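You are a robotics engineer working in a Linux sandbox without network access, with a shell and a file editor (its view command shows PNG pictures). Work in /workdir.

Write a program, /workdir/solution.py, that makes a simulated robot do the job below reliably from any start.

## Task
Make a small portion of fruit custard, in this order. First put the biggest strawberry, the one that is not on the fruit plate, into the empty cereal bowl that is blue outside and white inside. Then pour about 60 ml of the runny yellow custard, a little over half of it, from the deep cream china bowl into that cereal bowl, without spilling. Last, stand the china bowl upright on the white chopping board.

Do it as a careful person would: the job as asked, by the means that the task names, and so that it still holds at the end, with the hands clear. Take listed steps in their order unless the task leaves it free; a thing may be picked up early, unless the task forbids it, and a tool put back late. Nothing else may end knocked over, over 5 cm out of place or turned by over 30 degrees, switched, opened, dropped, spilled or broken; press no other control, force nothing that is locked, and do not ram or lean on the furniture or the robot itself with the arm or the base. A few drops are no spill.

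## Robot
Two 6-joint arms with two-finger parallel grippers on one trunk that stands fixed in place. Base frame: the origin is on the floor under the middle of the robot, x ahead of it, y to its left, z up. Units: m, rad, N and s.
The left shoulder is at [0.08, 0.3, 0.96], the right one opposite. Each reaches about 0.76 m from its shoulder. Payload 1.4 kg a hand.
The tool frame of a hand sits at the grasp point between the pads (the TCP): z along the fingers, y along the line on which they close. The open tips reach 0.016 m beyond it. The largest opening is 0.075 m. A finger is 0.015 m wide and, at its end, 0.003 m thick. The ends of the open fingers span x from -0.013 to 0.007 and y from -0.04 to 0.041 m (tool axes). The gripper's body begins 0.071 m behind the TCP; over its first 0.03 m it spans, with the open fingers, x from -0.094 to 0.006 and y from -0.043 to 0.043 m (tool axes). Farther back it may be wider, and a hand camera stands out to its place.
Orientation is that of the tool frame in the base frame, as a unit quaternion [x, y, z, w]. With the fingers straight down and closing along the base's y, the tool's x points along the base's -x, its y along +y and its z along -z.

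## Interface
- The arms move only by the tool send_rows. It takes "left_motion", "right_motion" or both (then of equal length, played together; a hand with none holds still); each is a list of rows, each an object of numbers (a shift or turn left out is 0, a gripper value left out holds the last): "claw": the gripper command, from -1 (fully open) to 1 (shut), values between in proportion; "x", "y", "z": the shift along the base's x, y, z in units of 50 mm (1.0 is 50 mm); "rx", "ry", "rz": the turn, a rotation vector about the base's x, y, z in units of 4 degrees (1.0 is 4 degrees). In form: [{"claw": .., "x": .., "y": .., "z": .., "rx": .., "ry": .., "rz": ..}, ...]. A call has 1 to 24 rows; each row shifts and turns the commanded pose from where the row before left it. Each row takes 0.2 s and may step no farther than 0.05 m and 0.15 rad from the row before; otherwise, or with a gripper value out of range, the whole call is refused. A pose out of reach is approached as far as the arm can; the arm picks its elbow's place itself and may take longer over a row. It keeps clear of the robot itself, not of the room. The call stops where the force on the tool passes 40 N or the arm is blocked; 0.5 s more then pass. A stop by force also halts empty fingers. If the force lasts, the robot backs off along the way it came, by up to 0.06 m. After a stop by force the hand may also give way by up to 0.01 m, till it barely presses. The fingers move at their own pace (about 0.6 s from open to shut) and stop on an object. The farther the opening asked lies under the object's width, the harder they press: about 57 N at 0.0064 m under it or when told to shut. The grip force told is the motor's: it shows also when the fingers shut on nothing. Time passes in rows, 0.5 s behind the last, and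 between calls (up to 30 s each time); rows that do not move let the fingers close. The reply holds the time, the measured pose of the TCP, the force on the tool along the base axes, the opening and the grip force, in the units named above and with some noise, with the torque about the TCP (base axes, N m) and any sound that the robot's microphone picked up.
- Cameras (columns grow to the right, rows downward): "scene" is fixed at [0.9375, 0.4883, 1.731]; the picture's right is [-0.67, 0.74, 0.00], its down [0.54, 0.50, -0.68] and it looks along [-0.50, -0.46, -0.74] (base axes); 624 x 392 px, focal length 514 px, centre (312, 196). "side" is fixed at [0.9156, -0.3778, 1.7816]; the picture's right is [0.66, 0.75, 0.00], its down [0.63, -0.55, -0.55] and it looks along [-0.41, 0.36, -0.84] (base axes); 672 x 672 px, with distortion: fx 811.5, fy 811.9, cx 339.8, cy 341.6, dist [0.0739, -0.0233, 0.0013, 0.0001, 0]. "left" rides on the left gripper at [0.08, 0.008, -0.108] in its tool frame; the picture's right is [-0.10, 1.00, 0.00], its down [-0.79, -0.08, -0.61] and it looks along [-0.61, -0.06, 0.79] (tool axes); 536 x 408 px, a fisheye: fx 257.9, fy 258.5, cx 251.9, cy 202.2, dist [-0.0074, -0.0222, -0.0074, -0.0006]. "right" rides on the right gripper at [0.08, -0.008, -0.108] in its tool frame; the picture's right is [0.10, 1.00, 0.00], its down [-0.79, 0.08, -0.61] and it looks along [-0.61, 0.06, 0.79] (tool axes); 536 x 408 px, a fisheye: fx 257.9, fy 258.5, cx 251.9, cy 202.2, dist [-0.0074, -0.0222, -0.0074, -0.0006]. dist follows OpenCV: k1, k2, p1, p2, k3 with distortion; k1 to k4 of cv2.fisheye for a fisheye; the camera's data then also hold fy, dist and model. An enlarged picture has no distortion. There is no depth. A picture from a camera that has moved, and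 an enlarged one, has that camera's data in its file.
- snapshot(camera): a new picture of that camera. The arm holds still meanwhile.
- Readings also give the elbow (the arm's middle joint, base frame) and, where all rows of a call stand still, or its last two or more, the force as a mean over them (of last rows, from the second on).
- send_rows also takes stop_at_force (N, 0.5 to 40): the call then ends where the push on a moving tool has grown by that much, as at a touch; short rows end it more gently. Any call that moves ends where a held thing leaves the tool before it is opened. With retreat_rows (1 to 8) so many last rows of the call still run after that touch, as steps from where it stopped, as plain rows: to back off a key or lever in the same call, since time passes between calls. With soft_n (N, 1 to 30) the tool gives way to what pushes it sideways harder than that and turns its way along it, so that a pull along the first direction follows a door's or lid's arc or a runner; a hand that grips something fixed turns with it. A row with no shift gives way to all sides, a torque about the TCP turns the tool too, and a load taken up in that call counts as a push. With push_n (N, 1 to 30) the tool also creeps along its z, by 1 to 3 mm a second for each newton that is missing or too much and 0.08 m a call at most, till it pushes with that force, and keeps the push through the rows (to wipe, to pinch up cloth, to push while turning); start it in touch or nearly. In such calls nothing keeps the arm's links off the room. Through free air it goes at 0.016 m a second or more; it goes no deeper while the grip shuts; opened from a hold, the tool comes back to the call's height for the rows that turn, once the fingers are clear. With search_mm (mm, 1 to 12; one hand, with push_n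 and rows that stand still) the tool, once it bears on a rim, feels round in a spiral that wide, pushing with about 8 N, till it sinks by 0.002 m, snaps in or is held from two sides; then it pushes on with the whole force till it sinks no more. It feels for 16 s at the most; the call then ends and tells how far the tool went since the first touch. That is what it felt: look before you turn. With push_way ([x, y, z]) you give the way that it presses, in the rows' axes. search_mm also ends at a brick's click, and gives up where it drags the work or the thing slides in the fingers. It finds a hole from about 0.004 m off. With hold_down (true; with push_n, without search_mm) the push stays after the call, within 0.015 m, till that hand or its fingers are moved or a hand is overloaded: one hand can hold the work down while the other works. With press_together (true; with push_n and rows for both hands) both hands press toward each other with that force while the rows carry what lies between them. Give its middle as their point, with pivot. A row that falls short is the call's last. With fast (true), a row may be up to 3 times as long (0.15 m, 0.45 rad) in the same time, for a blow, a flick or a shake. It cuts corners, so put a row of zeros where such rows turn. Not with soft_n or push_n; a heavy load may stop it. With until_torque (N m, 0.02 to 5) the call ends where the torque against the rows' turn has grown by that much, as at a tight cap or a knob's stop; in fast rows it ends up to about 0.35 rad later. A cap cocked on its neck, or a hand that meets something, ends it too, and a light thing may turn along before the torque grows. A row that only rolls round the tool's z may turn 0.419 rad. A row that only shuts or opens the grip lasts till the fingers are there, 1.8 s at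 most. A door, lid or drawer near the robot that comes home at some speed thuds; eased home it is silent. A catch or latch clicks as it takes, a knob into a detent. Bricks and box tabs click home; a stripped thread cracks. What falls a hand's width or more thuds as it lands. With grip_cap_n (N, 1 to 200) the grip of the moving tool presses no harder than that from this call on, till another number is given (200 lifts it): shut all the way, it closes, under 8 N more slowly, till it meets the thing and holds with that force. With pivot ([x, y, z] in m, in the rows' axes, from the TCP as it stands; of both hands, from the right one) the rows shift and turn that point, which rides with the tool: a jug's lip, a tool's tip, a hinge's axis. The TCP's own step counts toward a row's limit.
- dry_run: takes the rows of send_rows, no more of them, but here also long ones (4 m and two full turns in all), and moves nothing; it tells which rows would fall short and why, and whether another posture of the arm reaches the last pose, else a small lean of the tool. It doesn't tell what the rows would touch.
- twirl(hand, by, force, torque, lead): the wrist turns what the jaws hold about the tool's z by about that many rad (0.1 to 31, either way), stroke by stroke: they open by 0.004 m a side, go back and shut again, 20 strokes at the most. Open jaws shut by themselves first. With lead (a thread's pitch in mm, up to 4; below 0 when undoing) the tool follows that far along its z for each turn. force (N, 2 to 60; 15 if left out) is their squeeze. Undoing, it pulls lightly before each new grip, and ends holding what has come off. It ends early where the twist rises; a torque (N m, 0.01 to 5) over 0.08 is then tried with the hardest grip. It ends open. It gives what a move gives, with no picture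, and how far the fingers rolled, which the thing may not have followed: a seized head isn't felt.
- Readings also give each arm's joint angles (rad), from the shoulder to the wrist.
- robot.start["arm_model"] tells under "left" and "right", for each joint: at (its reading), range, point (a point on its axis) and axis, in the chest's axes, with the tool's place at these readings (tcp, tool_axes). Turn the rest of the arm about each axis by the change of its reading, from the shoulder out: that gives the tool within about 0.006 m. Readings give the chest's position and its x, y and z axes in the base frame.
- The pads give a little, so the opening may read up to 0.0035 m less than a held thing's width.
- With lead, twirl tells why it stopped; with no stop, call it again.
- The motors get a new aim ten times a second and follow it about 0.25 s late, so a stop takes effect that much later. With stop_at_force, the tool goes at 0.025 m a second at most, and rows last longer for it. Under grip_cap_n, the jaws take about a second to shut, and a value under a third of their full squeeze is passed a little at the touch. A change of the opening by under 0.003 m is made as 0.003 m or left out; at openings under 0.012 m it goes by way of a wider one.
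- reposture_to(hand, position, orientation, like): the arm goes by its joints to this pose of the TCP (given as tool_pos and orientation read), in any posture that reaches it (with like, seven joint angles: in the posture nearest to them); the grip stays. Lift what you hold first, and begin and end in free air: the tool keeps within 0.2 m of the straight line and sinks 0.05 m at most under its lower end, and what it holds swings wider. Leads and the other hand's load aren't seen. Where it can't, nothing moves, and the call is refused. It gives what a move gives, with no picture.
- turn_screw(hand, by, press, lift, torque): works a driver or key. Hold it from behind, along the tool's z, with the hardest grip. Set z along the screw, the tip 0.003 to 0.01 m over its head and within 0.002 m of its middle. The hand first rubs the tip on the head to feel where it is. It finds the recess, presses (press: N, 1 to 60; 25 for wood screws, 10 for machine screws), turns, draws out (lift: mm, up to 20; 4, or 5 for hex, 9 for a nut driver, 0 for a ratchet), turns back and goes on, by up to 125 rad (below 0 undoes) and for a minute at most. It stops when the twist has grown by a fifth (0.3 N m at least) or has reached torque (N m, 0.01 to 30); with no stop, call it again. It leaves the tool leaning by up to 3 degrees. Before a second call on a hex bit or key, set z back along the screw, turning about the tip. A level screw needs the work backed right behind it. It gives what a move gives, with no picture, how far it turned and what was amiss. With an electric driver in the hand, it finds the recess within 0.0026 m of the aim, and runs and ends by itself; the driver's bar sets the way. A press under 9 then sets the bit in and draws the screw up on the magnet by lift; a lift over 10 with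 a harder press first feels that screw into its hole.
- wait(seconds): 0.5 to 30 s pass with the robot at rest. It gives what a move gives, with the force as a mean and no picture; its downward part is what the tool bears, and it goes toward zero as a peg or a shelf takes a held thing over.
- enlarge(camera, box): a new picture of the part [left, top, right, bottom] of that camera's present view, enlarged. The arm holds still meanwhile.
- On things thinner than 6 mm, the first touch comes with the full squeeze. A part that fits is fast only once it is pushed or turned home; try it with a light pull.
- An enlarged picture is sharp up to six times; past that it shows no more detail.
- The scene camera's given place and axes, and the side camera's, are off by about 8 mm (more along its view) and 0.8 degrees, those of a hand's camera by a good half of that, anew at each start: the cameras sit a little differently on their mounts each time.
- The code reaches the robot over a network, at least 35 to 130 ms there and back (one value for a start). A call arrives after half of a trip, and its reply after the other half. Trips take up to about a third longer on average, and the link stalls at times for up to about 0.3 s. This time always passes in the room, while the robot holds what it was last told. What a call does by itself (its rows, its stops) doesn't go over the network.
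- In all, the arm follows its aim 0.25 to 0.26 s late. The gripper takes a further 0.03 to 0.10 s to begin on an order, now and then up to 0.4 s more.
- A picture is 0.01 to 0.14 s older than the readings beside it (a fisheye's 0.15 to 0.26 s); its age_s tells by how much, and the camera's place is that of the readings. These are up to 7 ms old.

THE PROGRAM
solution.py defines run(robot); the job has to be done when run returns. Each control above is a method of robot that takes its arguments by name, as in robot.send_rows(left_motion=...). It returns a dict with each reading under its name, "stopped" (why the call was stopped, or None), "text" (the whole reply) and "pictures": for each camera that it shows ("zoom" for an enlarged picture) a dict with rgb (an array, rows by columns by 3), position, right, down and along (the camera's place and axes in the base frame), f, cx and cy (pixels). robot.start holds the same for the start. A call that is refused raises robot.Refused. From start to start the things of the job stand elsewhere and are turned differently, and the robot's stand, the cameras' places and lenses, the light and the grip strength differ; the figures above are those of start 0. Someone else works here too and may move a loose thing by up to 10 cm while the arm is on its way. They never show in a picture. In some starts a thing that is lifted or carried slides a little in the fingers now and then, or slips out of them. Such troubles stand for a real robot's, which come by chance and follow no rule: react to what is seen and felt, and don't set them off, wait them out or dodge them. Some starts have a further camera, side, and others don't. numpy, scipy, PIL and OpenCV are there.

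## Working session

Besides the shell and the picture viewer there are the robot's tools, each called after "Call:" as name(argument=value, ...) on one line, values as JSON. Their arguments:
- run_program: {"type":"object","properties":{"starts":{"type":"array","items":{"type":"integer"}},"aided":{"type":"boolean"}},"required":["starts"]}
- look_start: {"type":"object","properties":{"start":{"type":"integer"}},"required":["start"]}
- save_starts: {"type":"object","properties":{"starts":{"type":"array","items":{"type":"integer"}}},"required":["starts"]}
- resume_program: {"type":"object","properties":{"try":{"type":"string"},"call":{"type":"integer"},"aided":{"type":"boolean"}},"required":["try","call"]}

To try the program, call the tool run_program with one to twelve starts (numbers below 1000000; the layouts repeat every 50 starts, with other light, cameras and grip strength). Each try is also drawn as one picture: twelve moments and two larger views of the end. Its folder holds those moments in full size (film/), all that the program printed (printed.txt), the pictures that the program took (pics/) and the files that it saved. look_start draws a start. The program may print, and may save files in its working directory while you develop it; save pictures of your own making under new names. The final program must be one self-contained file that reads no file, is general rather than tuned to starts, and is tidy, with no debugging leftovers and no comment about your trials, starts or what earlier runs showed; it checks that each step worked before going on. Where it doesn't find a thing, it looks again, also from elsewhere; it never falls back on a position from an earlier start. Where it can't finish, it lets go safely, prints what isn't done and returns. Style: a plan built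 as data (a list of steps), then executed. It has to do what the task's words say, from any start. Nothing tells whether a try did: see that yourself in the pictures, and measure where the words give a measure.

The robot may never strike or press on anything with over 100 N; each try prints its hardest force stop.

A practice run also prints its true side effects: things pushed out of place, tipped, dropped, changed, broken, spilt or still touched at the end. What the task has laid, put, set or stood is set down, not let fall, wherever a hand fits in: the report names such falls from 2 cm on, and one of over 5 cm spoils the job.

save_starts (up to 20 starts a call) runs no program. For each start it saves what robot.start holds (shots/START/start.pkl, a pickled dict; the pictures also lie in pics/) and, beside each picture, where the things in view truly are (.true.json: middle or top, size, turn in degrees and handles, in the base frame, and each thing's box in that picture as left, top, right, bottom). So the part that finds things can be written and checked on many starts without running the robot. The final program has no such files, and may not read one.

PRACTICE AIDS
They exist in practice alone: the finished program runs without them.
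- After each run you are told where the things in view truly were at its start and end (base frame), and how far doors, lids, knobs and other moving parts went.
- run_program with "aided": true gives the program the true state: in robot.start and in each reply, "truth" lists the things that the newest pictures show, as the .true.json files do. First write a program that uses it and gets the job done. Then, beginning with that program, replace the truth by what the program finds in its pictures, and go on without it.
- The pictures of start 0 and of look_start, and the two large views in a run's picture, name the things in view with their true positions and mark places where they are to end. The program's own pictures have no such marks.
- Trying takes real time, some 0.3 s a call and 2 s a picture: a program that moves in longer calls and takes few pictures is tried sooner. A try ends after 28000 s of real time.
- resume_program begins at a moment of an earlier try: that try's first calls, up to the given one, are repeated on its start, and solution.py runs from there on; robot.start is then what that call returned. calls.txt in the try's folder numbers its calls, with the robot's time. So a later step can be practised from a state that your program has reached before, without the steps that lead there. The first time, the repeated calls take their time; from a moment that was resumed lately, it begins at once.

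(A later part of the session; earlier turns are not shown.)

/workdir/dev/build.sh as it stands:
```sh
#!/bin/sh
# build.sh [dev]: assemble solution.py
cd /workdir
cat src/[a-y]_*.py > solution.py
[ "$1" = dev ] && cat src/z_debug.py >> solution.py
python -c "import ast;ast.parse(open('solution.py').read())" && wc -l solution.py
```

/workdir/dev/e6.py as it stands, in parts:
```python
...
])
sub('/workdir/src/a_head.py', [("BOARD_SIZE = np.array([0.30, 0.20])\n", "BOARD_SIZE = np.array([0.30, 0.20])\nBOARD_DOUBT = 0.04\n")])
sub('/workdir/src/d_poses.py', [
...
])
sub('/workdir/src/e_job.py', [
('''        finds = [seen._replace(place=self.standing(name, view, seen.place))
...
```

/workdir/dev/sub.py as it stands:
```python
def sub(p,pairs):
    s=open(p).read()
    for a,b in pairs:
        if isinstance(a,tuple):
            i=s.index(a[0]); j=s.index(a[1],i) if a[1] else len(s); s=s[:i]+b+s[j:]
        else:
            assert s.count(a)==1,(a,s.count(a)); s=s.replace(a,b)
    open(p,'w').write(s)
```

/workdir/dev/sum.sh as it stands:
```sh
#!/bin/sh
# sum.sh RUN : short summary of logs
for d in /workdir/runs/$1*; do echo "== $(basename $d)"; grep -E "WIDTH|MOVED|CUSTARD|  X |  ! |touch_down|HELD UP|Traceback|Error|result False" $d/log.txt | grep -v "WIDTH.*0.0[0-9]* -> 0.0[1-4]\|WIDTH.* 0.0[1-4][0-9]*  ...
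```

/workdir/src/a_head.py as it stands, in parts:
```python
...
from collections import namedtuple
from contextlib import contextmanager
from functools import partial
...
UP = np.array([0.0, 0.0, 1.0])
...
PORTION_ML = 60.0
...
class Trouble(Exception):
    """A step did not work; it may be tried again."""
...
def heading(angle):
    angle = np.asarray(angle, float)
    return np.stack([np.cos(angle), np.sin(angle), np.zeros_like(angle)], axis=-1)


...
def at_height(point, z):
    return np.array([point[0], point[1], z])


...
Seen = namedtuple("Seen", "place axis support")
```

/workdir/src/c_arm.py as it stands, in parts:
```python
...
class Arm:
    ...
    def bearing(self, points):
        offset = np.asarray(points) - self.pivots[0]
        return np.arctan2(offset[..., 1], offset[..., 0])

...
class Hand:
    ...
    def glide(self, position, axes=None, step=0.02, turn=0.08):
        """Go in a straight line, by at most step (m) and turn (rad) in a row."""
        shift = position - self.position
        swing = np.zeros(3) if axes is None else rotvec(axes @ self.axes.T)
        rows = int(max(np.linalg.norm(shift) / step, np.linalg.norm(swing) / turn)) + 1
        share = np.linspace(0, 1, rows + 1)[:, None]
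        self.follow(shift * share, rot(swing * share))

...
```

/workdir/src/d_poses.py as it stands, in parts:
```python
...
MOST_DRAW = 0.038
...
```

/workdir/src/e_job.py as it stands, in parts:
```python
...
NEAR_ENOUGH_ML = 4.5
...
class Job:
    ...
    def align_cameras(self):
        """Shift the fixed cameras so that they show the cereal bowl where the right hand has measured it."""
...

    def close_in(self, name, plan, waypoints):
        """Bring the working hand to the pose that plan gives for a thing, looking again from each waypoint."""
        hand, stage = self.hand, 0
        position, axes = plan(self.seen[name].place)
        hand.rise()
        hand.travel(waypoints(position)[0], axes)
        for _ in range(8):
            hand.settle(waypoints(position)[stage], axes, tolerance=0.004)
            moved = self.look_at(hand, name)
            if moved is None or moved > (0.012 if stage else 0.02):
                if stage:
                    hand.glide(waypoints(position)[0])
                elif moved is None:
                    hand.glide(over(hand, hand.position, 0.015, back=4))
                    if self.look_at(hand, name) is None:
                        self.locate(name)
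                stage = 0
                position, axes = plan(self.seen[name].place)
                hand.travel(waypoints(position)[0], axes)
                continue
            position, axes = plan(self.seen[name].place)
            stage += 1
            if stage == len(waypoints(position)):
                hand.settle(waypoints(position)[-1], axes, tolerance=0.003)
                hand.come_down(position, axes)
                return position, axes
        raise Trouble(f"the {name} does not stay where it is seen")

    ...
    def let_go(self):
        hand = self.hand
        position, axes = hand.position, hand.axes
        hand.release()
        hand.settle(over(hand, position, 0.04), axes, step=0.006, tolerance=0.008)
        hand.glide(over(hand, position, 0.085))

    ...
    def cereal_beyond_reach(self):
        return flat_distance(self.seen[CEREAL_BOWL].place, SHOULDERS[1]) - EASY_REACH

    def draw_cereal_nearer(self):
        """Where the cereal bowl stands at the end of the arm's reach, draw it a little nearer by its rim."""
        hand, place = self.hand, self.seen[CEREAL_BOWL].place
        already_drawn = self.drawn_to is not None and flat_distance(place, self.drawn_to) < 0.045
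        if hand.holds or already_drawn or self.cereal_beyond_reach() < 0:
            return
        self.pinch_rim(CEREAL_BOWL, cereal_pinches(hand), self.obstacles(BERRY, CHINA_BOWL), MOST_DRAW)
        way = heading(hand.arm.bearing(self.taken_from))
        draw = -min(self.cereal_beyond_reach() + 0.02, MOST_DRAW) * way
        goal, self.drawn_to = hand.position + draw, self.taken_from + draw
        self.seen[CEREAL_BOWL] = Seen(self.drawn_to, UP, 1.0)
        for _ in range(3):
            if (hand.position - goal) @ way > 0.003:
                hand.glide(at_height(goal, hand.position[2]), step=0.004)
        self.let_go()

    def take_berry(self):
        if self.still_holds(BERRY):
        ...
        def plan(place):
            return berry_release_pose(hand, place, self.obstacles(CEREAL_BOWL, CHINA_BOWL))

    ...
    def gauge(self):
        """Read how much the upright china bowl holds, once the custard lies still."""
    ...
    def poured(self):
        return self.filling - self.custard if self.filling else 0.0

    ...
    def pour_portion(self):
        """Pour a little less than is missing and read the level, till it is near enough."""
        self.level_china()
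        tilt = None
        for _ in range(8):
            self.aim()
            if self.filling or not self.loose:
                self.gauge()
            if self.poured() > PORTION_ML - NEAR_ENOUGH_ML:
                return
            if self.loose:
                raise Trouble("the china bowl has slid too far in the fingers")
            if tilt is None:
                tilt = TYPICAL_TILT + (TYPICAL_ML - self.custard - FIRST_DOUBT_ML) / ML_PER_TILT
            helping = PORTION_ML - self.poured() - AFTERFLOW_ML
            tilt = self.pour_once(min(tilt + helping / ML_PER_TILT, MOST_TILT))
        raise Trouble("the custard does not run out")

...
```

```bash
cd /workdir && python - <<'E'
import sys; sys.path.insert(0,'dev')
from sub import sub
sub('src/a_head.py',[("from contextlib import contextmanager","from contextlib import contextmanager, suppress")])
sub('src/e_job.py',[
('''    def close_in(self, name, plan, waypoints):
        """Bring the working hand to the pose that plan gives for a thing, looking again from each waypoint."""
        hand, stage = self.hand, 0
        position, axes = plan(self.seen[name].place)
''','''    def rough_pose(self, name, plan):
        """The pose to head for while a thing's place is in doubt; what seems out of reach may well be nearer."""
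        for _ in range(3):
            place = self.seen[name].place
            with suppress(OutOfReach):
                return plan(place)
            self.seen[name] = Seen(place - 0.015 * heading(self.hand.arm.bearing(place)), UP, 0.0)
        return plan(self.seen[name].place)

    def close_in(self, name, plan, waypoints):
        """Bring the working hand to the pose that plan gives for a thing, looking again from each waypoint."""
        hand, stage = self.hand, 0
        position, axes = self.rough_pose(name, plan)
'''),
('''                stage = 0
                position, axes = plan(self.seen[name].place)
''','''                stage = 0
                position, axes = self.rough_pose(name, plan)
'''),
("draw = -min(self.cereal_beyond_reach() + 0.02, MOST_DRAW) * way","draw = -np.clip(self.cereal_beyond_reach() + 0.02, 0, MOST_DRAW) * way"),
('''                hand.glide(at_height(goal, hand.position[2]), step=0.004)
        self.let_go()
''','''                hand.glide(at_height(goal, hand.position[2]), step=0.004)
        self.let_go()
        self.align_cameras()
'''),
])
E
sh dev/build.sh dev; grep -E "align_cameras" runs/033*/log.txt | cut -c1-150; grep -c . runs/033_start881939/log.txt; grep -E "align" runs/033_start881939/log.txt; sh dev/sum.sh 033_start70000 150;  sh dev/sum.sh 033_start681837 150
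```

```text
1601 solution.py
189
== 033_start70000
 35.6 MOVED big straw [-1.0 -9.0 -6.0] call 27 send_rows hand [0.6652, -0.0638, 0.933]
 72.8 MOVED china [-5.0 1.0 -1.0] call 52 send_rows hand [0.5265, -0.3672, 0.9347]
 84.2 WIDTH call 59 send_rows 0.0074 -> 0.0069 [0.662, -0.1862, 1.0273]
 92.3 gauge CUSTARD 104.3 POURED 0.0
 100.2 WIDTH call 76 send_rows 0.0067 -> 0.0057 [0.6719, -0.1649, 1.0449]
 112.9 gauge CUSTARD 97.9 POURED 6.5
 116.0 WIDTH call 92 send_rows 0.0055 -> 0.0051 [0.668, -0.1746, 1.0354]
 130.1 gauge CUSTARD 97.7 POURED 6.6
 144.5 MOVED china [0.0 0.0 -4.0] call 118 send_rows hand [0.5295, -0.3681, 0.9394]
 147.5 touch_down z-h 20 16 13 8 4 -2 -6 -7 -7 -7 TRUE china [562.0 -331.0 926.0] tilt 2
 171.0 MOVED china [-5.0 1.0 0.0] call 140 send_rows hand [0.5334, -0.3716, 0.9353]
 184.7 touch_down z-h 25 26 23 21 17 11 7 7 6 6 TRUE china [572.0 -332.0 928.0] tilt 5
 207.6 WIDTH call 170 send_rows 0.0067 -> 0.0064 [0.5513, -0.374, 0.9355]
 209.0 MOVED china [-4.0 0.0 0.0] call 171 send_rows hand [0.5472, -0.3736, 0.9367]
 211.9 MOVED china [1.0 -1.0 4.0] call 173 send_rows hand [0.5472, -0.374, 0.9418]
 230.9 gauge CUSTARD 97.9 POURED 6.4
 257.8 WIDTH call 209 send_rows 0.006 -> 0.0057 [0.6529, -0.1812, 1.0315]
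 264.6 gauge CUSTARD 45.2 POURED 59.1
 274.7 WIDTH call 224 send_rows 0.0057 -> 0.0053 [0.5257, -0.0148, 1.0238]
 288.2 touch_down z-h 20 20 13 10 6 4 3 3 TRUE china [579.0 66.0 929.0] tilt 8
 289.4 MOVED china [5.0 0.0 -3.0] call 236 send_rows hand [0.5703, 0.0193, 0.9489]
 299.7 WIDTH call 241 send_rows 0.0352 -> 0.0 [0.2741, 0.3033, 1.0291]
 336.5 touch_down z-h 18 13 8 3 1 1 1 TRUE china [573.0 253.0 939.0] tilt 5
== 033_start681837
 40.8 MOVED big straw [-1.0 0.0 -15.0] call 36 send_rows hand [0.614, -0.0483, 0.9569]
 74.0 MOVED china [-5.0 0.0 0.0] call 60 send_rows hand [0.4276, -0.309, 0.9478]
 80.2 WIDTH call 64 send_rows 0.0072 -> 0.0059 [0.4463, -0.3092, 1.036]
 93.3 gauge CUSTARD 103.4 POURED 0.0
 102.3 WIDTH call 86 send_rows 0.0059 -> 0.0052 [0.6341, -0.1428, 1.0642]
 114.5 gauge CUSTARD 84.2 POURED 19.2
 129.4 MOVED china [5.0 1.0 0.0] call 111 send_rows hand [0.4456, -0.3117, 0.9517]
 130.1 touch_down z-h 19 15 11 6 -0 -5 -5 -5 -5 TRUE china [461.0 -265.0 926.0] tilt 2
 149.4 MOVED china [-5.0 0.0 0.0] call 128 send_rows hand [0.4347, -0.309, 0.9466]
 155.6 WIDTH call 132 send_rows 0.007 -> 0.005 [0.4523, -0.309, 1.034]
 166.2 gauge CUSTARD 73.7 POURED 29.6
 184.0 touch_down z-h 19 14 10 4 -1 -4 -5 -5 -5 TRUE china [471.0 -265.0 927.0] tilt 2
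 204.5 MOVED china [-5.0 0.0 -1.0] call 174 send_rows hand [0.4427, -0.3101, 0.9484]
 221.4 gauge CUSTARD 85.6 POURED 17.7
 252.7 gauge CUSTARD 45.9 POURED 57.4
 263.2 WIDTH call 224 send_rows 0.0072 -> 0.0068 [0.4921, 0.136, 1.0415]
 274.8 touch_down z-h 16 4 3 2 2 TRUE china [485.0 248.0 939.0] tilt 3
```

```bash
cd /workdir && awk '$1>160 && $1<190' runs/033_start70000/log.txt | cut -c1-200 | grep -v "find_\|level_by"; sed -n '138,152p' runs/033_start70000/calls.txt | cut -c1-220
```

```text
 161.5   settle (calls 131-132) right to [507.2 -371.1 991.0] miss [-0.3 -1.2 1.5] [-0.  -0.2 -0.3] elbow 2.05
 161.5     rim_grip_pose [538.2 -372.7 935.0] pitch 58 roll 19 rel [-25.6 -41.8 -16.0]
 164.3   settle (calls 134-136) right to [507.7 -368.0 991.0] miss [-0.6 1.7 -1.3] [0.3 0.3 0.2] elbow 2.05 trail [2.5 -2.5 3.5] [3.0 1.1 3.2]
 166.6   come_down (calls 137-137) miss [0.8 1.2 1.0]
 168.1    WIDTH call 138 send_rows 0.0382 -> 0.0064 [0.539, -0.3721, 0.934]
 168.1   shut (calls 138-138) right at [539.0 -372.1 936.4] width 0.0064 force 57.0 TRUE big straw [667.0 -69.0 927.0] tilt 49 TRUE china [560.0 -331.0 927.0] tilt 3
 171.0    MOVED china [-5.0 1.0 0.0] call 140 send_rows hand [0.5334, -0.3716, 0.9353]
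 175.6    WIDTH call 143 send_rows 0.0064 -> 0.0129 [0.543, -0.3723, 0.9591]
 176.6    WIDTH call 144 send_rows 0.0129 -> 0.0057 [0.5437, -0.3728, 0.9598]
 184.7   touch_down (calls 144-152) z-h 25 26 23 21 17 11 7 7 6 6 TRUE china [572.0 -332.0 928.0] tilt 5
 184.7   before open [547.0 -373.1 942.7] w 0.0055  TRUE big straw [667.0 -69.0 927.0] tilt 49  TRUE china [572.0 -332.0 928.0] tilt 5  TRUE cereal bowl [646.0 -75.0 934.0] tilt 0
 185.8    WIDTH call 153 send_rows 0.0055 -> 0.0357 [0.5499, -0.3734, 0.9438]
 188.0   settle (calls 154-154) right to [525.2 -369.8 982.7] miss [4.0 0.2 1.6] [ 0.2 -1.1 -0. ] elbow 2.08
138 168.1 s send_rows
139 169.5 s send_rows
140 171.0 s send_rows
141 172.6 s send_rows
142 174.0 s send_rows
143 175.6 s send_rows
144 176.6 s send_rows
145 177.6 s send_rows
146 178.7 s send_rows
147 179.7 s send_rows
148 180.8 s send_rows
149 181.8 s send_rows
150 182.8 s send_rows
151 183.9 s send_rows
152 184.7 s send_rows
```

```bash
cd /workdir && python - <<'E'
import sys; sys.path.insert(0,'dev')
from sub import sub
sub('src/e_job.py',[
('''            if self.filling or not self.loose:
                self.gauge()
            if self.poured() > PORTION_ML - NEAR_ENOUGH_ML:
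                return
            if self.loose:
                raise Trouble("the china bowl has slid too far in the fingers")
''','''            if self.loose:
                raise Trouble("the china bowl has slid too far in the fingers")
            self.gauge()
            if self.poured() > PORTION_ML - NEAR_ENOUGH_ML:
                return
'''),
])
E
sh dev/build.sh dev
```

```text
1600 solution.py
```

Call:
run_program(starts=[981961,180561,681837,671326,571275,980969], aided=true)

```text
start 981961: the program ran to its end; ended at 225 s after 190 calls; force stops 0; side effects: none; picture: runs/034_start981961/film.png
truly, at the start (base frame, m): big strawberry middle [0.463, 0.007, 0.918], turned -122.0 degrees; cereal bowl middle [0.724, 0.017, 0.934], turned 79.0 degrees; deep china bowl middle [0.613, -0.214, 0.926], turned -54.0 degrees; chopping board top [0.583, 0.285, 0.912], turned 99.0 degrees; chopping board middle [0.583, 0.285, 0.906], turned 99.0 degrees; top counter drawer middle [0.682, -0.2, 0.771], slid to 0.0 (shut 0.0, open 0.475); spoon middle [0.732, -0.265, 0.909], turned 85.0 degrees; kitchen scale tare button middle [0.758, 0.339, 0.919], slid to -0.0 (shut 0.0, open 0.002); second counter drawer middle [0.682, -0.2, 0.629], slid to 0.0 (shut 0.0, open 0.475); baking cupboard door middle [0.484, 0.413, 0.506], turned to 0.0 degrees (shut 0.0, open 108.0)
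truly, at the end (base frame, m): big strawberry middle [0.699, -0.007, 0.926], turned -165.0 degrees; cereal bowl middle [0.687, 0.004, 0.934], turned 81.0 degrees; deep china bowl middle [0.551, 0.175, 0.938], turned -29.0 degrees; chopping board top [0.583, 0.285, 0.912], turned 99.0 degrees; chopping board middle [0.583, 0.285, 0.906], turned 99.0 degrees; spoon middle [0.732, -0.265, 0.909], turned 85.0 degrees; kitchen scale tare button middle [0.758, 0.339, 0.919], slid to -0.0 (shut 0.0, open 0.002); top counter drawer middle [0.682, -0.2, 0.771], slid to 0.0 (shut 0.0, open 0.475)
truly, parts that move: top counter drawer slides from 0 (shut) to 475 (open) mm: 0 at the start, 0 to 0 on the way, 0 at the end; kitchen scale tare button slides from 0 (shut) to 2 (open) mm: -0 at the start, -0 to -0 on the way, -0 at the end; second counter drawer slides from 0 (shut) to 475 (open) mm: 0 at the start, 0 to 0 on the way, 0 at the end; baking cupboard door turns from 0 (shut) to 108 (open) degrees: 0 at the start, 0 to 0 on the way, 0 at the end
Done, with about 58 ml of custard poured.

start 180561: the program ran to its end; ended at 321 s after 251 calls; force stops 0; side effects: none; picture: runs/034_start180561/film.png
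truly, at the start (base frame, m): big strawberry middle [0.463, 0.007, 0.918], turned -122.0 degrees; cereal bowl middle [0.724, 0.017, 0.934], turned 79.0 degrees; deep china bowl middle [0.613, -0.214, 0.926], turned -54.0 degrees; chopping board top [0.583, 0.285, 0.912], turned 99.0 degrees; chopping board middle [0.583, 0.285, 0.906], turned 99.0 degrees; top counter drawer middle [0.682, -0.2, 0.771], slid to 0.0 (shut 0.0, open 0.475); spoon middle [0.732, -0.265, 0.909], turned 85.0 degrees; kitchen scale tare button middle [0.758, 0.339, 0.919], slid to -0.0 (shut 0.0, open 0.002); second counter drawer middle [0.682, -0.2, 0.629], slid to 0.0 (shut 0.0, open 0.475); baking cupboard door middle [0.484, 0.413, 0.506], turned to 0.0 degrees (shut 0.0, open 108.0)
truly, at the end (base frame, m): big strawberry middle [0.705, 0.007, 0.926], turned -142.0 degrees; cereal bowl middle [0.685, 0.0, 0.934], turned 87.0 degrees; deep china bowl middle [0.57, 0.191, 0.938], turned -39.0 degrees; chopping board top [0.583, 0.285, 0.912], turned 99.0 degrees; chopping board middle [0.583, 0.285, 0.906], turned 99.0 degrees; spoon middle [0.732, -0.265, 0.909], turned 85.0 degrees; kitchen scale tare button middle [0.758, 0.339, 0.919], slid to -0.0 (shut 0.0, open 0.002); top counter drawer middle [0.682, -0.2, 0.771], slid to 0.0 (shut 0.0, open 0.475)
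truly, parts that move: top counter drawer slides from 0 (shut) to 475 (open) mm: 0 at the start, 0 to 0 on the way, 0 at the end; kitchen scale tare button slides from 0 (shut) to 2 (open) mm: -0 at the start, -0 to -0 on the way, -0 at the end; second counter drawer slides from 0 (shut) to 475 (open) mm: 0 at the start, 0 to 0 on the way, 0 at the end; baking cupboard door turns from 0 (shut) to 108 (open) degrees: 0 at the start, 0 to 0 on the way, 0 at the end
Done, with about 59 ml of custard poured.

start 681837: the program ran to its end; ended at 154 s after 120 calls; force stops 0; side effects: none; picture: runs/034_start681837/film.png
truly, at the start (base frame, m): big strawberry middle [0.496, 0.068, 0.918], turned 42.0 degrees; cereal bowl middle [0.601, -0.057, 0.934], turned -2.0 degrees; deep china bowl middle [0.454, -0.266, 0.926], turned -61.0 degrees; chopping board top [0.512, 0.349, 0.912], turned 90.0 degrees; chopping board middle [0.512, 0.349, 0.906], turned 90.0 degrees; top counter drawer middle [0.632, -0.25, 0.771], slid to 0.0 (shut 0.0, open 0.475); spoon middle [0.682, -0.315, 0.909], turned 85.0 degrees; kitchen scale tare button middle [0.708, 0.289, 0.919], slid to -0.0 (shut 0.0, open 0.002); baking cupboard door middle [0.434, 0.363, 0.506], turned to 0.0 degrees (shut 0.0, open 108.0); second counter drawer middle [0.632, -0.25, 0.629], slid to 0.0 (shut 0.0, open 0.475)
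truly, at the end (base frame, m): big strawberry middle [0.608, -0.052, 0.926], turned 29.0 degrees; cereal bowl middle [0.601, -0.057, 0.934], turned -2.0 degrees; deep china bowl middle [0.481, 0.245, 0.938], turned -11.0 degrees; chopping board top [0.512, 0.349, 0.912], turned 90.0 degrees; chopping board middle [0.512, 0.349, 0.906], turned 90.0 degrees; spoon middle [0.682, -0.315, 0.909], turned 85.0 degrees; top counter drawer middle [0.632, -0.25, 0.771], slid to 0.0 (shut 0.0, open 0.475); kitchen scale tare button middle [0.708, 0.289, 0.919], slid to -0.0 (shut 0.0, open 0.002)
truly, parts that move: top counter drawer slides from 0 (shut) to 475 (open) mm: 0 at the start, 0 to 0 on the way, 0 at the end; kitchen scale tare button slides from 0 (shut) to 2 (open) mm: -0 at the start, -0 to -0 on the way, -0 at the end; baking cupboard door turns from 0 (shut) to 108 (open) degrees: 0 at the start, 0 to 0 on the way, 0 at the end; second counter drawer slides from 0 (shut) to 475 (open) mm: 0 at the start, 0 to 0 on the way, 0 at the end
Done, with about 58 ml of custard poured.

start 671326: the program ran to its end; ended at 303 s after 249 calls; force stops 0; side effects: cereal bowl was pushed out of place; picture: runs/034_start671326/film.png
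truly, at the start (base frame, m): big strawberry middle [0.563, -0.026, 0.918], turned -87.0 degrees; cereal bowl middle [0.692, 0.005, 0.934], turned -90.0 degrees; deep china bowl middle [0.553, -0.18, 0.926], turned 116.0 degrees; chopping board top [0.619, 0.285, 0.912], turned -91.0 degrees; chopping board middle [0.619, 0.285, 0.906], turned -91.0 degrees; top counter drawer middle [0.732, -0.15, 0.771], slid to 0.0 (shut 0.0, open 0.475); spoon middle [0.782, -0.215, 0.909], turned 85.0 degrees; kitchen scale tare button middle [0.808, 0.389, 0.919], slid to -0.0 (shut 0.0, open 0.002); baking cupboard door middle [0.534, 0.463, 0.506], turned to 0.0 degrees (shut 0.0, open 108.0); second counter drawer middle [0.732, -0.15, 0.629], slid to 0.0 (shut 0.0, open 0.475)
truly, at the end (base frame, m): big strawberry middle [0.669, -0.076, 0.926], turned -176.0 degrees; cereal bowl middle [0.651, -0.074, 0.934], turned -86.0 degrees; deep china bowl middle [0.601, 0.22, 0.938], turned 140.0 degrees; chopping board top [0.619, 0.285, 0.912], turned -91.0 degrees; chopping board middle [0.619, 0.285, 0.906], turned -91.0 degrees
truly, parts that move: top counter drawer slides from 0 (shut) to 475 (open) mm: 0 at the start, 0 to 0 on the way, 0 at the end; kitchen scale tare button slides from 0 (shut) to 2 (open) mm: -0 at the start, -0 to -0 on the way, -0 at the end; baking cupboard door turns from 0 (shut) to 108 (open) degrees: 0 at the start, 0 to 0 on the way, 0 at the end; second counter drawer slides from 0 (shut) to 475 (open) mm: 0 at the start, 0 to 0 on the way, 0 at the end
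Trouble while trying to put the strawberry into the cereal bowl: the strawberry is not in the fingers.
Done, with about 62 ml of custard poured.

start 571275: the program ran to its end; ended at 246 s after 191 calls; force stops 0; side effects: none; picture: runs/034_start571275/film.png
truly, at the start (base frame, m): big strawberry middle [0.58, -0.135, 0.918], turned 0.0 degrees; cereal bowl middle [0.689, 0.024, 0.934], turned -95.0 degrees; deep china bowl middle [0.436, -0.203, 0.926], turned 83.0 degrees; chopping board top [0.492, 0.361, 0.912], turned -106.0 degrees; chopping board middle [0.492, 0.361, 0.906], turned -106.0 degrees; top counter drawer middle [0.632, -0.2, 0.771], slid to 0.0 (shut 0.0, open 0.475); kitchen scale tare button middle [0.708, 0.339, 0.919], slid to -0.0 (shut 0.0, open 0.002); baking cupboard door middle [0.434, 0.413, 0.506], turned to 0.0 degrees (shut 0.0, open 108.0); spoon middle [0.682, -0.265, 0.909], turned 85.0 degrees
truly, at the end (base frame, m): big strawberry middle [0.649, 0.023, 0.92], turned 125.0 degrees; cereal bowl middle [0.656, 0.008, 0.934], turned -93.0 degrees; deep china bowl middle [0.446, 0.288, 0.938], turned 124.0 degrees; chopping board top [0.492, 0.361, 0.912], turned -106.0 degrees; chopping board middle [0.492, 0.361, 0.906], turned -106.0 degrees
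truly, parts that move: top counter drawer slides from 0 (shut) to 475 (open) mm: 0 at the start, 0 to 0 on the way, 0 at the end; kitchen scale tare button slides from 0 (shut) to 2 (open) mm: -0 at the start, -0 to -0 on the way, -0 at the end; baking cupboard door turns from 0 (shut) to 108 (open) degrees: 0 at the start, 0 to 0 on the way, 0 at the end; second counter drawer slides from 0 (shut) to 475 (open) mm: 0 at the start, 0 to 0 on the way, 0 at the end
Done, with about 61 ml of custard poured.

start 980969: the program ran to its end; ended at 207 s after 160 calls; force stops 0; side effects: none; picture: runs/034_start980969/film.png
truly, at the start (base frame, m): big strawberry middle [0.449, -0.061, 0.918], turned -171.0 degrees; cereal bowl middle [0.669, -0.08, 0.934], turned 84.0 degrees; deep china bowl middle [0.529, -0.371, 0.926], turned 52.0 degrees; chopping board top [0.554, 0.222, 0.912], turned -87.0 degrees; chopping board middle [0.554, 0.222, 0.906], turned -87.0 degrees; top counter drawer middle [0.632, -0.3, 0.771], slid to 0.0 (shut 0.0, open 0.475); spoon middle [0.682, -0.365, 0.909], turned 85.0 degrees; baking cupboard door middle [0.434, 0.313, 0.506], turned to 0.0 degrees (shut 0.0, open 108.0); kitchen scale tare button middle [0.708, 0.239, 0.919], slid to -0.0 (shut 0.0, open 0.002); second counter drawer middle [0.632, -0.3, 0.629], slid to 0.0 (shut 0.0, open 0.475)
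truly, at the end (base frame, m): big strawberry middle [0.689, -0.076, 0.926], turned 165.0 degrees; cereal bowl middle [0.669, -0.08, 0.934], turned 84.0 degrees; deep china bowl middle [0.541, 0.176, 0.938], turned 97.0 degrees; chopping board top [0.554, 0.222, 0.912], turned -87.0 degrees; chopping board middle [0.554, 0.222, 0.906], turned -87.0 degrees; spoon middle [0.682, -0.365, 0.909], turned 85.0 degrees; top counter drawer middle [0.632, -0.3, 0.771], slid to 0.0 (shut 0.0, open 0.475)
truly, parts that move: top counter drawer slides from 0 (shut) to 475 (open) mm: 0 at the start, 0 to 0 on the way, 0 at the end; baking cupboard door turns from 0 (shut) to 108 (open) degrees: 0 at the start, 0 to 0 on the way, 0 at the end; kitchen scale tare button slides from 0 (shut) to 2 (open) mm: -0 at the start, -0 to -0 on the way, -0 at the end; second counter drawer slides from 0 (shut) to 475 (open) mm: 0 at the start, 0 to 0 on the way, 0 at the end
Done, with about 63 ml of custard poured.
```

```bash
cd /workdir && awk '$1<125' runs/034_start671326/log.txt | grep -v "settle\|swing\|level_by" | sed 's/TRUE china[^T]*//; s/  */ /g' | cut -c1-175 | head -90
```

```text
 0.0 cwd /workdir/runs/034_start671326
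 0.0 STEP find the things call 0
 0.0 find_board 001_scene [612.0 264.0 912.0] tilt 90.0 sup 0.87 err [-7.0 -21.0 0.0] truetilt 0
 0.0 find_berry 001_scene [555.0 -47.9 916.8] tilt 0.0 sup 1.00 err [-8.0 -21.9 -1.2] truetilt 0
 0.0 find_cereal 001_scene [685.1 -14.7 971.2] tilt 0.7 sup 1.00 err [-6.9 -19.7 3.2] truetilt 0
 0.0 find_china 001_scene [552.4 -205.4 968.2] tilt 1.9 sup 0.95 err [-0.6 -25.4 17.2] truetilt 0
 0.0 STEP result True
 0.0 STEP put the strawberry into the cereal bowl call 1
 0.0 before open [396.8 -299.1 884.2] w 0.0750 TRUE big straw [563.0 -26.0 918.0] tilt 0 TRUE cereal bowl [692.0 5.0 934.0] tilt 0
 2.3 rim_grip_pose [666.0 -79.7 958.0] pitch 54 roll 16 rel [-18.4 -67.5 -10.0]
 7.7 find_cereal 006_right [693.2 4.4 961.5] tilt 0.9 sup 0.96 err [1.2 -0.6 -6.5] truetilt 0
 7.7 rim_grip_pose [663.0 -57.6 958.0] pitch 61 roll 16 rel [-31.0 -62.8 -10.0]
 11.6 find_cereal 010_right [693.9 4.6 970.0] tilt 0.4 sup 0.68 err [1.9 -0.4 2.0] truetilt 0
 11.6 rim_grip_pose [663.0 -57.9 958.0] pitch 61 roll 16 rel [-31.0 -62.7 -10.0]
 16.4 come_down (calls 12-14) miss [1.8 1.1 -1.0]
 17.8 WIDTH call 15 send_rows 0.038 -> 0.0104 [0.6615, -0.0594, 0.9474]
 17.8 MOVED cereal bowl [-6.0 3.0 5.0] call 15 send_rows hand [0.6615, -0.0594, 0.9474]
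 17.8 shut (calls 15-15) right at [661.5 -59.4 949.0] width 0.0104 force 54.4 TRUE big straw [563.0 -26.0 918.0] tilt 0 
 20.3 MOVED cereal bowl [-27.0 -15.0 0.0] call 16 send_rows hand [0.6327, -0.0735, 0.9462]
 21.3 MOVED cereal bowl [-5.0 -3.0 0.0] call 17 send_rows hand [0.6284, -0.0755, 0.9457]
 21.3 before open [628.4 -75.5 947.3] w 0.0104 TRUE big straw [563.0 -26.0 918.0] tilt 0 TRUE cereal bowl [654.0 -10.0 939.0] tilt 9
 23.1 WIDTH call 18 send_rows 0.0104 -> 0.0402 [0.6295, -0.0758, 0.9461]
 23.1 MOVED cereal bowl [2.0 6.0 -5.0] call 18 send_rows hand [0.6295, -0.0758, 0.9461]
 28.9 find_cereal 022_scene [649.6 -25.5 973.9] tilt 0.9 sup 1.00 err [-6.4 -21.5 5.9] truetilt 0
 28.9 align_cameras (calls 21-22) scene[11.6 9.4 0.0]
 29.8 find_berry 024_scene [565.7 -39.5 916.4] tilt 0.0 sup 1.00 err [2.7 -13.5 -1.6] truetilt 0
 29.8 find_cereal 024_scene [661.3 -16.2 974.0] tilt 0.9 sup 1.00 err [5.3 -12.2 6.0] truetilt 0
 29.8 find_china 024_scene [564.6 -196.5 969.5] tilt 2.1 sup 0.95 err [11.6 -16.5 18.5] truetilt 0
 29.8 before open [364.1 -298.6 1031.6] w 0.0402 TRUE big straw [563.0 -26.0 918.0] tilt 0 TRUE cereal bowl [656.0 -4.0 934.0] tilt 0
 31.4 berry_grip_pose [563.5 -41.4 920.8] pitch 45 roll 0 rel [-2.7 -0.8 2.8]
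 34.4 MOVED cereal bowl [-3.0 -69.0 0.0] call 26 send_rows hand [0.5621, -0.0455, 1.0081]
 35.2 find_berry 028_right [559.2 -29.2 917.3] tilt 0.0 sup 1.00 err [-3.8 -3.2 -0.7] truetilt 0
 35.2 berry_grip_pose [556.6 -30.1 920.8] pitch 45 roll 0 rel [-2.7 -0.9 2.8]
 37.9 MOVED cereal bowl [-10.0 0.0 7.0] call 30 send_rows hand [0.5555, -0.0301, 0.9562]
 37.9 find_berry 031_right [559.0 -28.3 914.5] tilt 0.0 sup 1.00 err [-4.0 -2.3 -3.5] truetilt 0
 37.9 berry_grip_pose [556.3 -29.2 920.8] pitch 45 roll 0 rel [-2.7 -0.9 2.8]
 40.3 MOVED big straw [-26.0 13.0 0.0] call 33 send_rows hand [0.5547, -0.0271, 0.9181]
 40.3 MOVED cereal bowl [-22.0 8.0 4.0] call 33 send_rows hand [0.5547, -0.0271, 0.9181]
 41.1 come_down (calls 33-34) miss [1.6 1.2 2.2]
 47.0 MOVED big straw [-3.0 -14.0 0.0] call 35 send_rows hand [0.5635, -0.0255, 0.9225]
 47.0 shut (calls 35-35) right at [563.5 -25.5 928.3] width 0.0318 force 2.5 TRUE big straw [534.0 -27.0 918.0] tilt 0 
 49.1 WIDTH call 36 send_rows 0.0318 -> 0.0096 [0.5427, -0.0359, 0.9699]
 49.1 MOVED big straw [-6.0 -4.0 0.0] call 36 send_rows hand [0.5427, -0.0359, 0.9699]
 49.1 MOVED cereal bowl [32.0 -1.0 -9.0] call 36 send_rows hand [0.5427, -0.0359, 0.9699]
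 49.1 berry_release_pose [678.3 -2.6 941.9] pitch 58 roll 0 rel [18.6 8.9 -26.1]
 50.5 WIDTH call 37 send_rows 0.0096 -> 0.0 [0.5425, -0.0349, 1.0099]
 50.5 MOVED cereal bowl [2.0 -5.0 -5.0] call 37 send_rows hand [0.5425, -0.0349, 1.0099]
 53.2 find_cereal 041_right [654.7 -75.6 970.0] tilt 1.0 sup 0.77 err [3.7 -1.6 2.0] truetilt 0
 53.2 berry_release_pose [675.0 -68.8 932.2] pitch 54 roll 12 rel [19.4 7.3 -35.8]
 57.2 find_cereal 045_right [654.7 -75.6 968.9] tilt 0.2 sup 0.87 err [3.7 -1.6 0.9] truetilt 0
 57.2 berry_release_pose [674.0 -68.3 932.2] pitch 54 roll 12 rel [19.4 7.3 -35.8]
 63.7 come_down (calls 48-49) miss [0.7 0.7 -0.6]
 63.7 before open [674.7 -67.6 931.6] w 0.0000 TRUE big straw [528.0 -31.0 918.0] tilt 0 TRUE cereal bowl [651.0 -74.0 934.0] tilt 0
 65.1 WIDTH call 50 send_rows 0.0 -> 0.03 [0.6746, -0.0681, 0.9298]
 66.6 ! call 51 None ['right hand out of reach, approached as far as the arm can: row 4 (row 4: the arm is stretched; short by 0.005 m and 0.0 rad)']
 77.5 shut (calls 54-54) left at [397.6 300.2 1007.2] width 0.0000 force 0.1 TRUE big straw [528.0 -31.0 918.0] tilt 0 
 82.0 find_cereal 056_left [649.6 -79.5 997.9] tilt 2.7 sup 1.00 err [-1.4 -5.5 29.9] truetilt 0
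 82.0 fit_cereal 057_left [647.6 -74.6 963.8] tilt 0.4 sup 0.95 err [-3.4 -0.6 -4.2] truetilt 0
 82.0 berry_in 057_left False
 83.1 find_berry 059_scene [531.1 -43.5 916.7] tilt 0.0 sup 1.00 err [3.1 -12.5 -1.3] truetilt 0
 83.1 find_cereal 059_scene [656.7 -86.2 974.5] tilt 0.4 sup 1.00 err [5.7 -12.2 6.5] truetilt 0
 83.1 find_china 059_scene [561.0 -194.9 961.2] tilt 0.7 sup 0.97 err [9.0 -13.9 10.2] truetilt 0
 83.1 before open [363.0 -299.3 1029.0] w 0.0300 TRUE big straw [528.0 -31.0 918.0] tilt 0 TRUE cereal bowl [651.0 -74.0 934.0] tilt 0
 84.7 berry_grip_pose [529.1 -45.2 921.1] pitch 40 roll 0 rel [-2.4 -0.8 3.1]
 88.1 find_berry 063_right [524.6 -34.3 916.8] tilt 0.0 sup 1.00 err [-3.4 -3.3 -1.2] truetilt 0
 88.1 berry_grip_pose [522.6 -35.5 921.3] pitch 35 roll 0 rel [-2.0 -1.1 3.3]
 90.7 find_berry 066_right [526.7 -35.2 917.0] tilt 0.0 sup 1.00 err [-1.3 -4.2 -1.0] truetilt 0
 90.7 berry_grip_pose [524.5 -36.5 921.1] pitch 40 roll 0 rel [-2.2 -1.3 3.1]
 97.5 come_down (calls 70-73) miss [-0.3 -0.5 -2.8]
 101.9 shut (calls 74-74) right at [524.0 -36.7 917.9] width 0.0342 force 5.7 TRUE big straw [528.0 -30.0 918.0] tilt 0 
 104.1 berry_release_pose [674.5 -74.8 932.2] pitch 54 roll 12 rel [19.5 7.1 -35.8]
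 107.4 find_cereal 079_right [654.5 -76.0 968.3] tilt 0.3 sup 0.87 err [3.5 -2.0 0.3] truetilt 0
 107.4 berry_release_pose [674.1 -68.4 932.2] pitch 54 roll 12 rel [19.4 7.3 -35.8]
 113.0 come_down (calls 82-82) miss [-1.8 0.2 0.7]
 113.0 before open [672.3 -68.2 932.8] w 0.0342 TRUE big straw [677.0 -68.0 935.0] tilt 18 TRUE cereal bowl [651.0 -74.0 934.0] tilt 0
 114.0 MOVED big straw [-8.0 -8.0 -9.0] call 83 send_rows hand [0.673, -0.0677, 0.9295]
 119.6 find_cereal 087_scene [656.6 -85.9 973.9] tilt 0.6 sup 0.99 err [5.6 -11.9 5.9] truetilt 0
 120.5 find_cereal 089_left [646.4 -72.2 968.6] tilt 0.1 sup 1.00 err [-4.6 1.8 0.6] truetilt 0
 120.5 fit_cereal 090_left [648.0 -74.0 963.5] tilt 0.5 sup 0.96 err [-3.0 -0.0 -4.5] truetilt 0
 120.5 berry_in 090_left True
 120.5 STEP result True
 120.5 STEP pour 60 ml of custard into the cereal bowl call 90
 121.5 find_china 092_scene [560.5 -188.6 960.9] tilt 0.9 sup 0.97 err [8.5 -7.6 9.9] truetilt 0
 121.5 before open [366.2 -298.8 1032.9] w 0.0482 TRUE big straw [669.0 -76.0 926.0] tilt 49 TRUE cereal bowl [651.0 -74.0 934.0] tilt 0
 123.0 rim_grip_pose [544.2 -231.0 935.0] pitch 58 roll 19 rel [-12.5 -47.4 -16.0]
```

View /workdir/runs/034_start671326/film.png

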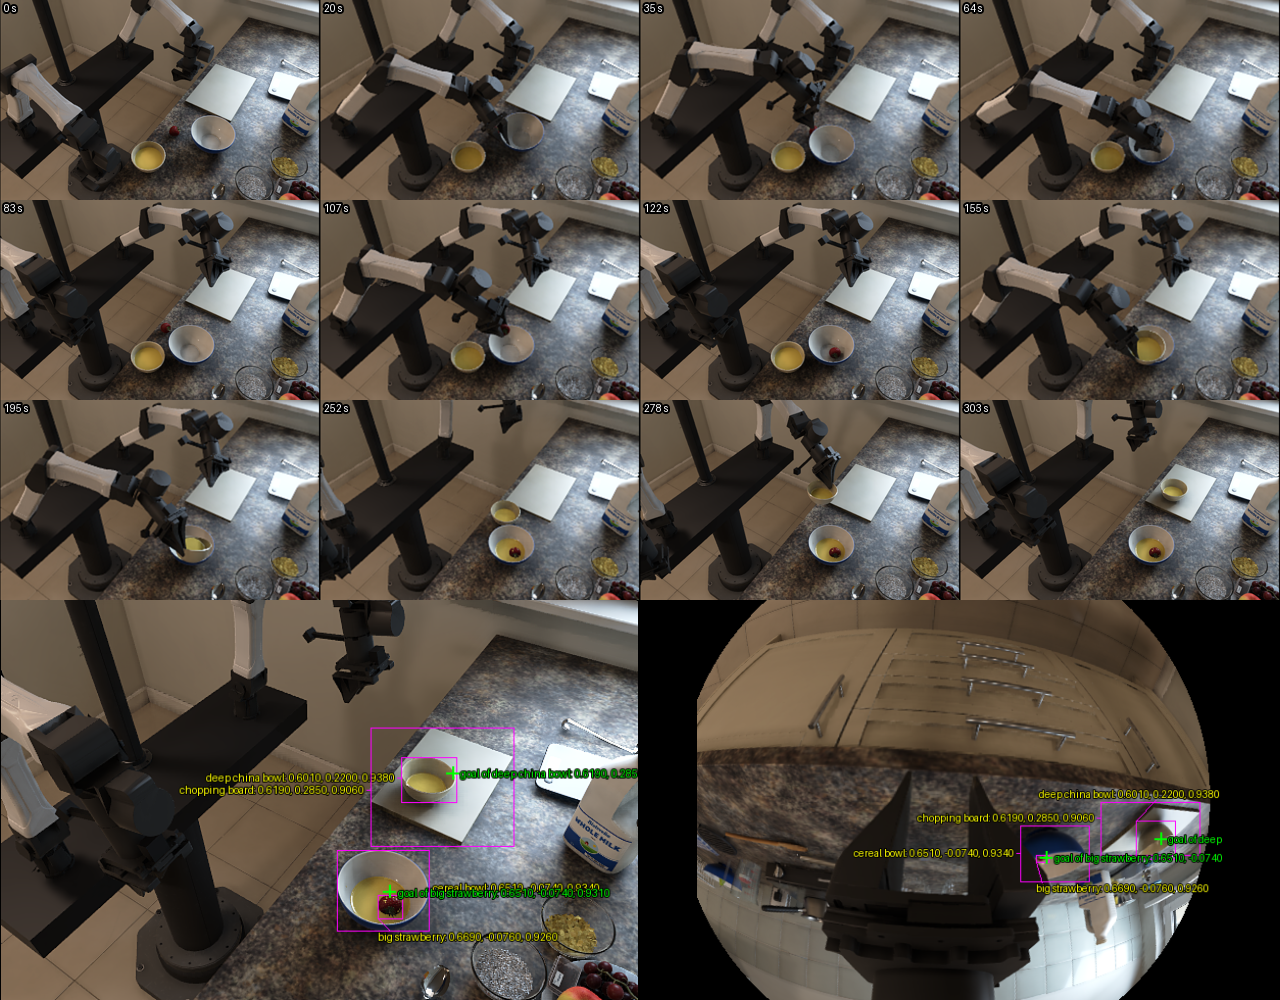

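```bash
cd /workdir && printf 'def run(robot):\n    robot.wait(seconds=1)\n' > solution.py; grep -h "MOVED cereal" runs/025_start831/log.txt runs/028_start3224/log.txt | cut -c1-130; for d in runs/02[2-9]* runs/03*; do [ -f $d/log.txt ] && grep -H -E "MOVED" $d/log.txt | python3 -c "
import sys,re
for l in sys.stdin:
    m=re.search(r'\[([-\d. ]+)\] call',l); v=[float(x) for x in m.group(1).split()]
    if (v[0]**2+v[1]**2)**.5>42 and abs(v[2])<3: print(l.strip()[5:150])
"; done
```

```text
   8.8    MOVED cereal bowl [71.0 -41.0 0.0] call 7 send_rows hand [0.4441, -0.1426, 0.9566]
022_start831/log.txt:   7.2    MOVED cereal bowl [1.0 53.0 0.0] call 5 send_rows hand [0.4176, -0.0763, 1.0123]
028_start3224/log.txt:   8.8    MOVED cereal bowl [71.0 -41.0 0.0] call 7 send_rows hand [0.4441, -0.1426, 0.9566]
034_start671326/log.txt:  34.4    MOVED cereal bowl [-3.0 -69.0 0.0] call 26 send_rows hand [0.5621, -0.0455, 1.0081]
```

Call:
resume_program(try="034_start671326", call=28, aided=true)

```text
start 671326: the program ran to its end; ended at 37 s after 1 calls; force stops 0; side effects: cereal bowl was pushed out of place; picture: runs/035_start671326/film.png
truly, at the start (base frame, m): big strawberry middle [0.563, -0.026, 0.918], turned -87.0 degrees; cereal bowl middle [0.692, 0.005, 0.934], turned -90.0 degrees; deep china bowl middle [0.553, -0.18, 0.926], turned 116.0 degrees; chopping board top [0.619, 0.285, 0.912], turned -91.0 degrees; chopping board middle [0.619, 0.285, 0.906], turned -91.0 degrees; top counter drawer middle [0.732, -0.15, 0.771], slid to 0.0 (shut 0.0, open 0.475); spoon middle [0.782, -0.215, 0.909], turned 85.0 degrees; kitchen scale tare button middle [0.808, 0.389, 0.919], slid to -0.0 (shut 0.0, open 0.002); baking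 cupboard door middle [0.534, 0.463, 0.506], turned to 0.0 degrees (shut 0.0, open 108.0); second counter drawer middle [0.732, -0.15, 0.629], slid to 0.0 (shut 0.0, open 0.475)
truly, at the end (base frame, m): big strawberry middle [0.563, -0.026, 0.918], turned -87.0 degrees; cereal bowl middle [0.653, -0.073, 0.934], turned -83.0 degrees; deep china bowl middle [0.553, -0.18, 0.926], turned 116.0 degrees; chopping board top [0.619, 0.285, 0.912], turned -91.0 degrees; chopping board middle [0.619, 0.285, 0.906], turned -91.0 degrees; spoon middle [0.782, -0.215, 0.909], turned 85.0 degrees; top counter drawer middle [0.732, -0.15, 0.771], slid to 0.0 (shut 0.0, open 0.475); glass sugar bowl middle [0.87, -0.088, 0.926], turned -90.0 degrees; fluted glass bowl middle [0.909, -0.193, 0.928], turned -90.0 degrees; saffron box lid middle [0.947, -0.049, 0.93], turned -92.0 degrees; saffron box middle [0.946, -0.048, 0.925], turned -92.0 degrees; smoked glass bowl middle [0.939, 0.042, 0.926], turned -90.0 degrees; kitchen scale tare button middle [0.808, 0.389, 0.919], slid to -0.0 (shut 0.0, open 0.002); grape middle [0.975, -0.065, 0.914], turned -90.0 degrees; grape middle [0.979, -0.012, 0.927], turned -90.0 degrees; second counter drawer middle [0.732, -0.15, 0.629], slid to 0.0 (shut 0.0, open 0.475)
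truly, parts that move: top counter drawer slides from 0 (shut) to 475 (open) mm: 0 at the start, 0 to 0 on the way, 0 at the end; kitchen scale tare button slides from 0 (shut) to 2 (open) mm: -0 at the start, -0 to -0 on the way, -0 at the end; baking cupboard door turns from 0 (shut) to 108 (open) degrees: 0 at the start, 0 to 0 on the way, 0 at the end; second counter drawer slides from 0 (shut) to 475 (open) mm: 0 at the start, 0 to 0 on the way, 0 at the end
```

Call:
resume_program(try="034_start671326", call=24)

```text
start 671326: the program ran to its end; ended at 31 s after 1 calls; force stops 0; side effects: none; picture: runs/036_start671326/film.png
truly, at the start (base frame, m): big strawberry middle [0.563, -0.026, 0.918], turned -87.0 degrees; cereal bowl middle [0.692, 0.005, 0.934], turned -90.0 degrees; deep china bowl middle [0.553, -0.18, 0.926], turned 116.0 degrees; chopping board top [0.619, 0.285, 0.912], turned -91.0 degrees; chopping board middle [0.619, 0.285, 0.906], turned -91.0 degrees; top counter drawer middle [0.732, -0.15, 0.771], slid to 0.0 (shut 0.0, open 0.475); spoon middle [0.782, -0.215, 0.909], turned 85.0 degrees; kitchen scale tare button middle [0.808, 0.389, 0.919], slid to -0.0 (shut 0.0, open 0.002); baking cupboard door middle [0.534, 0.463, 0.506], turned to 0.0 degrees (shut 0.0, open 108.0); second counter drawer middle [0.732, -0.15, 0.629], slid to 0.0 (shut 0.0, open 0.475)
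truly, at the end (base frame, m): big strawberry middle [0.563, -0.026, 0.918], turned -87.0 degrees; cereal bowl middle [0.656, -0.004, 0.934], turned -84.0 degrees; deep china bowl middle [0.553, -0.18, 0.926], turned 116.0 degrees; chopping board top [0.619, 0.285, 0.912], turned -91.0 degrees; chopping board middle [0.619, 0.285, 0.906], turned -91.0 degrees; kitchen scale tare button middle [0.808, 0.389, 0.919], slid to -0.0 (shut 0.0, open 0.002); baking cupboard door middle [0.534, 0.463, 0.506], turned to 0.0 degrees (shut 0.0, open 108.0)
truly, parts that move: top counter drawer slides from 0 (shut) to 475 (open) mm: 0 at the start, 0 to 0 on the way, 0 at the end; kitchen scale tare button slides from 0 (shut) to 2 (open) mm: -0 at the start, -0 to -0 on the way, -0 at the end; baking cupboard door turns from 0 (shut) to 108 (open) degrees: 0 at the start, 0 to 0 on the way, 0 at the end; second counter drawer slides from 0 (shut) to 475 (open) mm: 0 at the start, 0 to 0 on the way, 0 at the end
```

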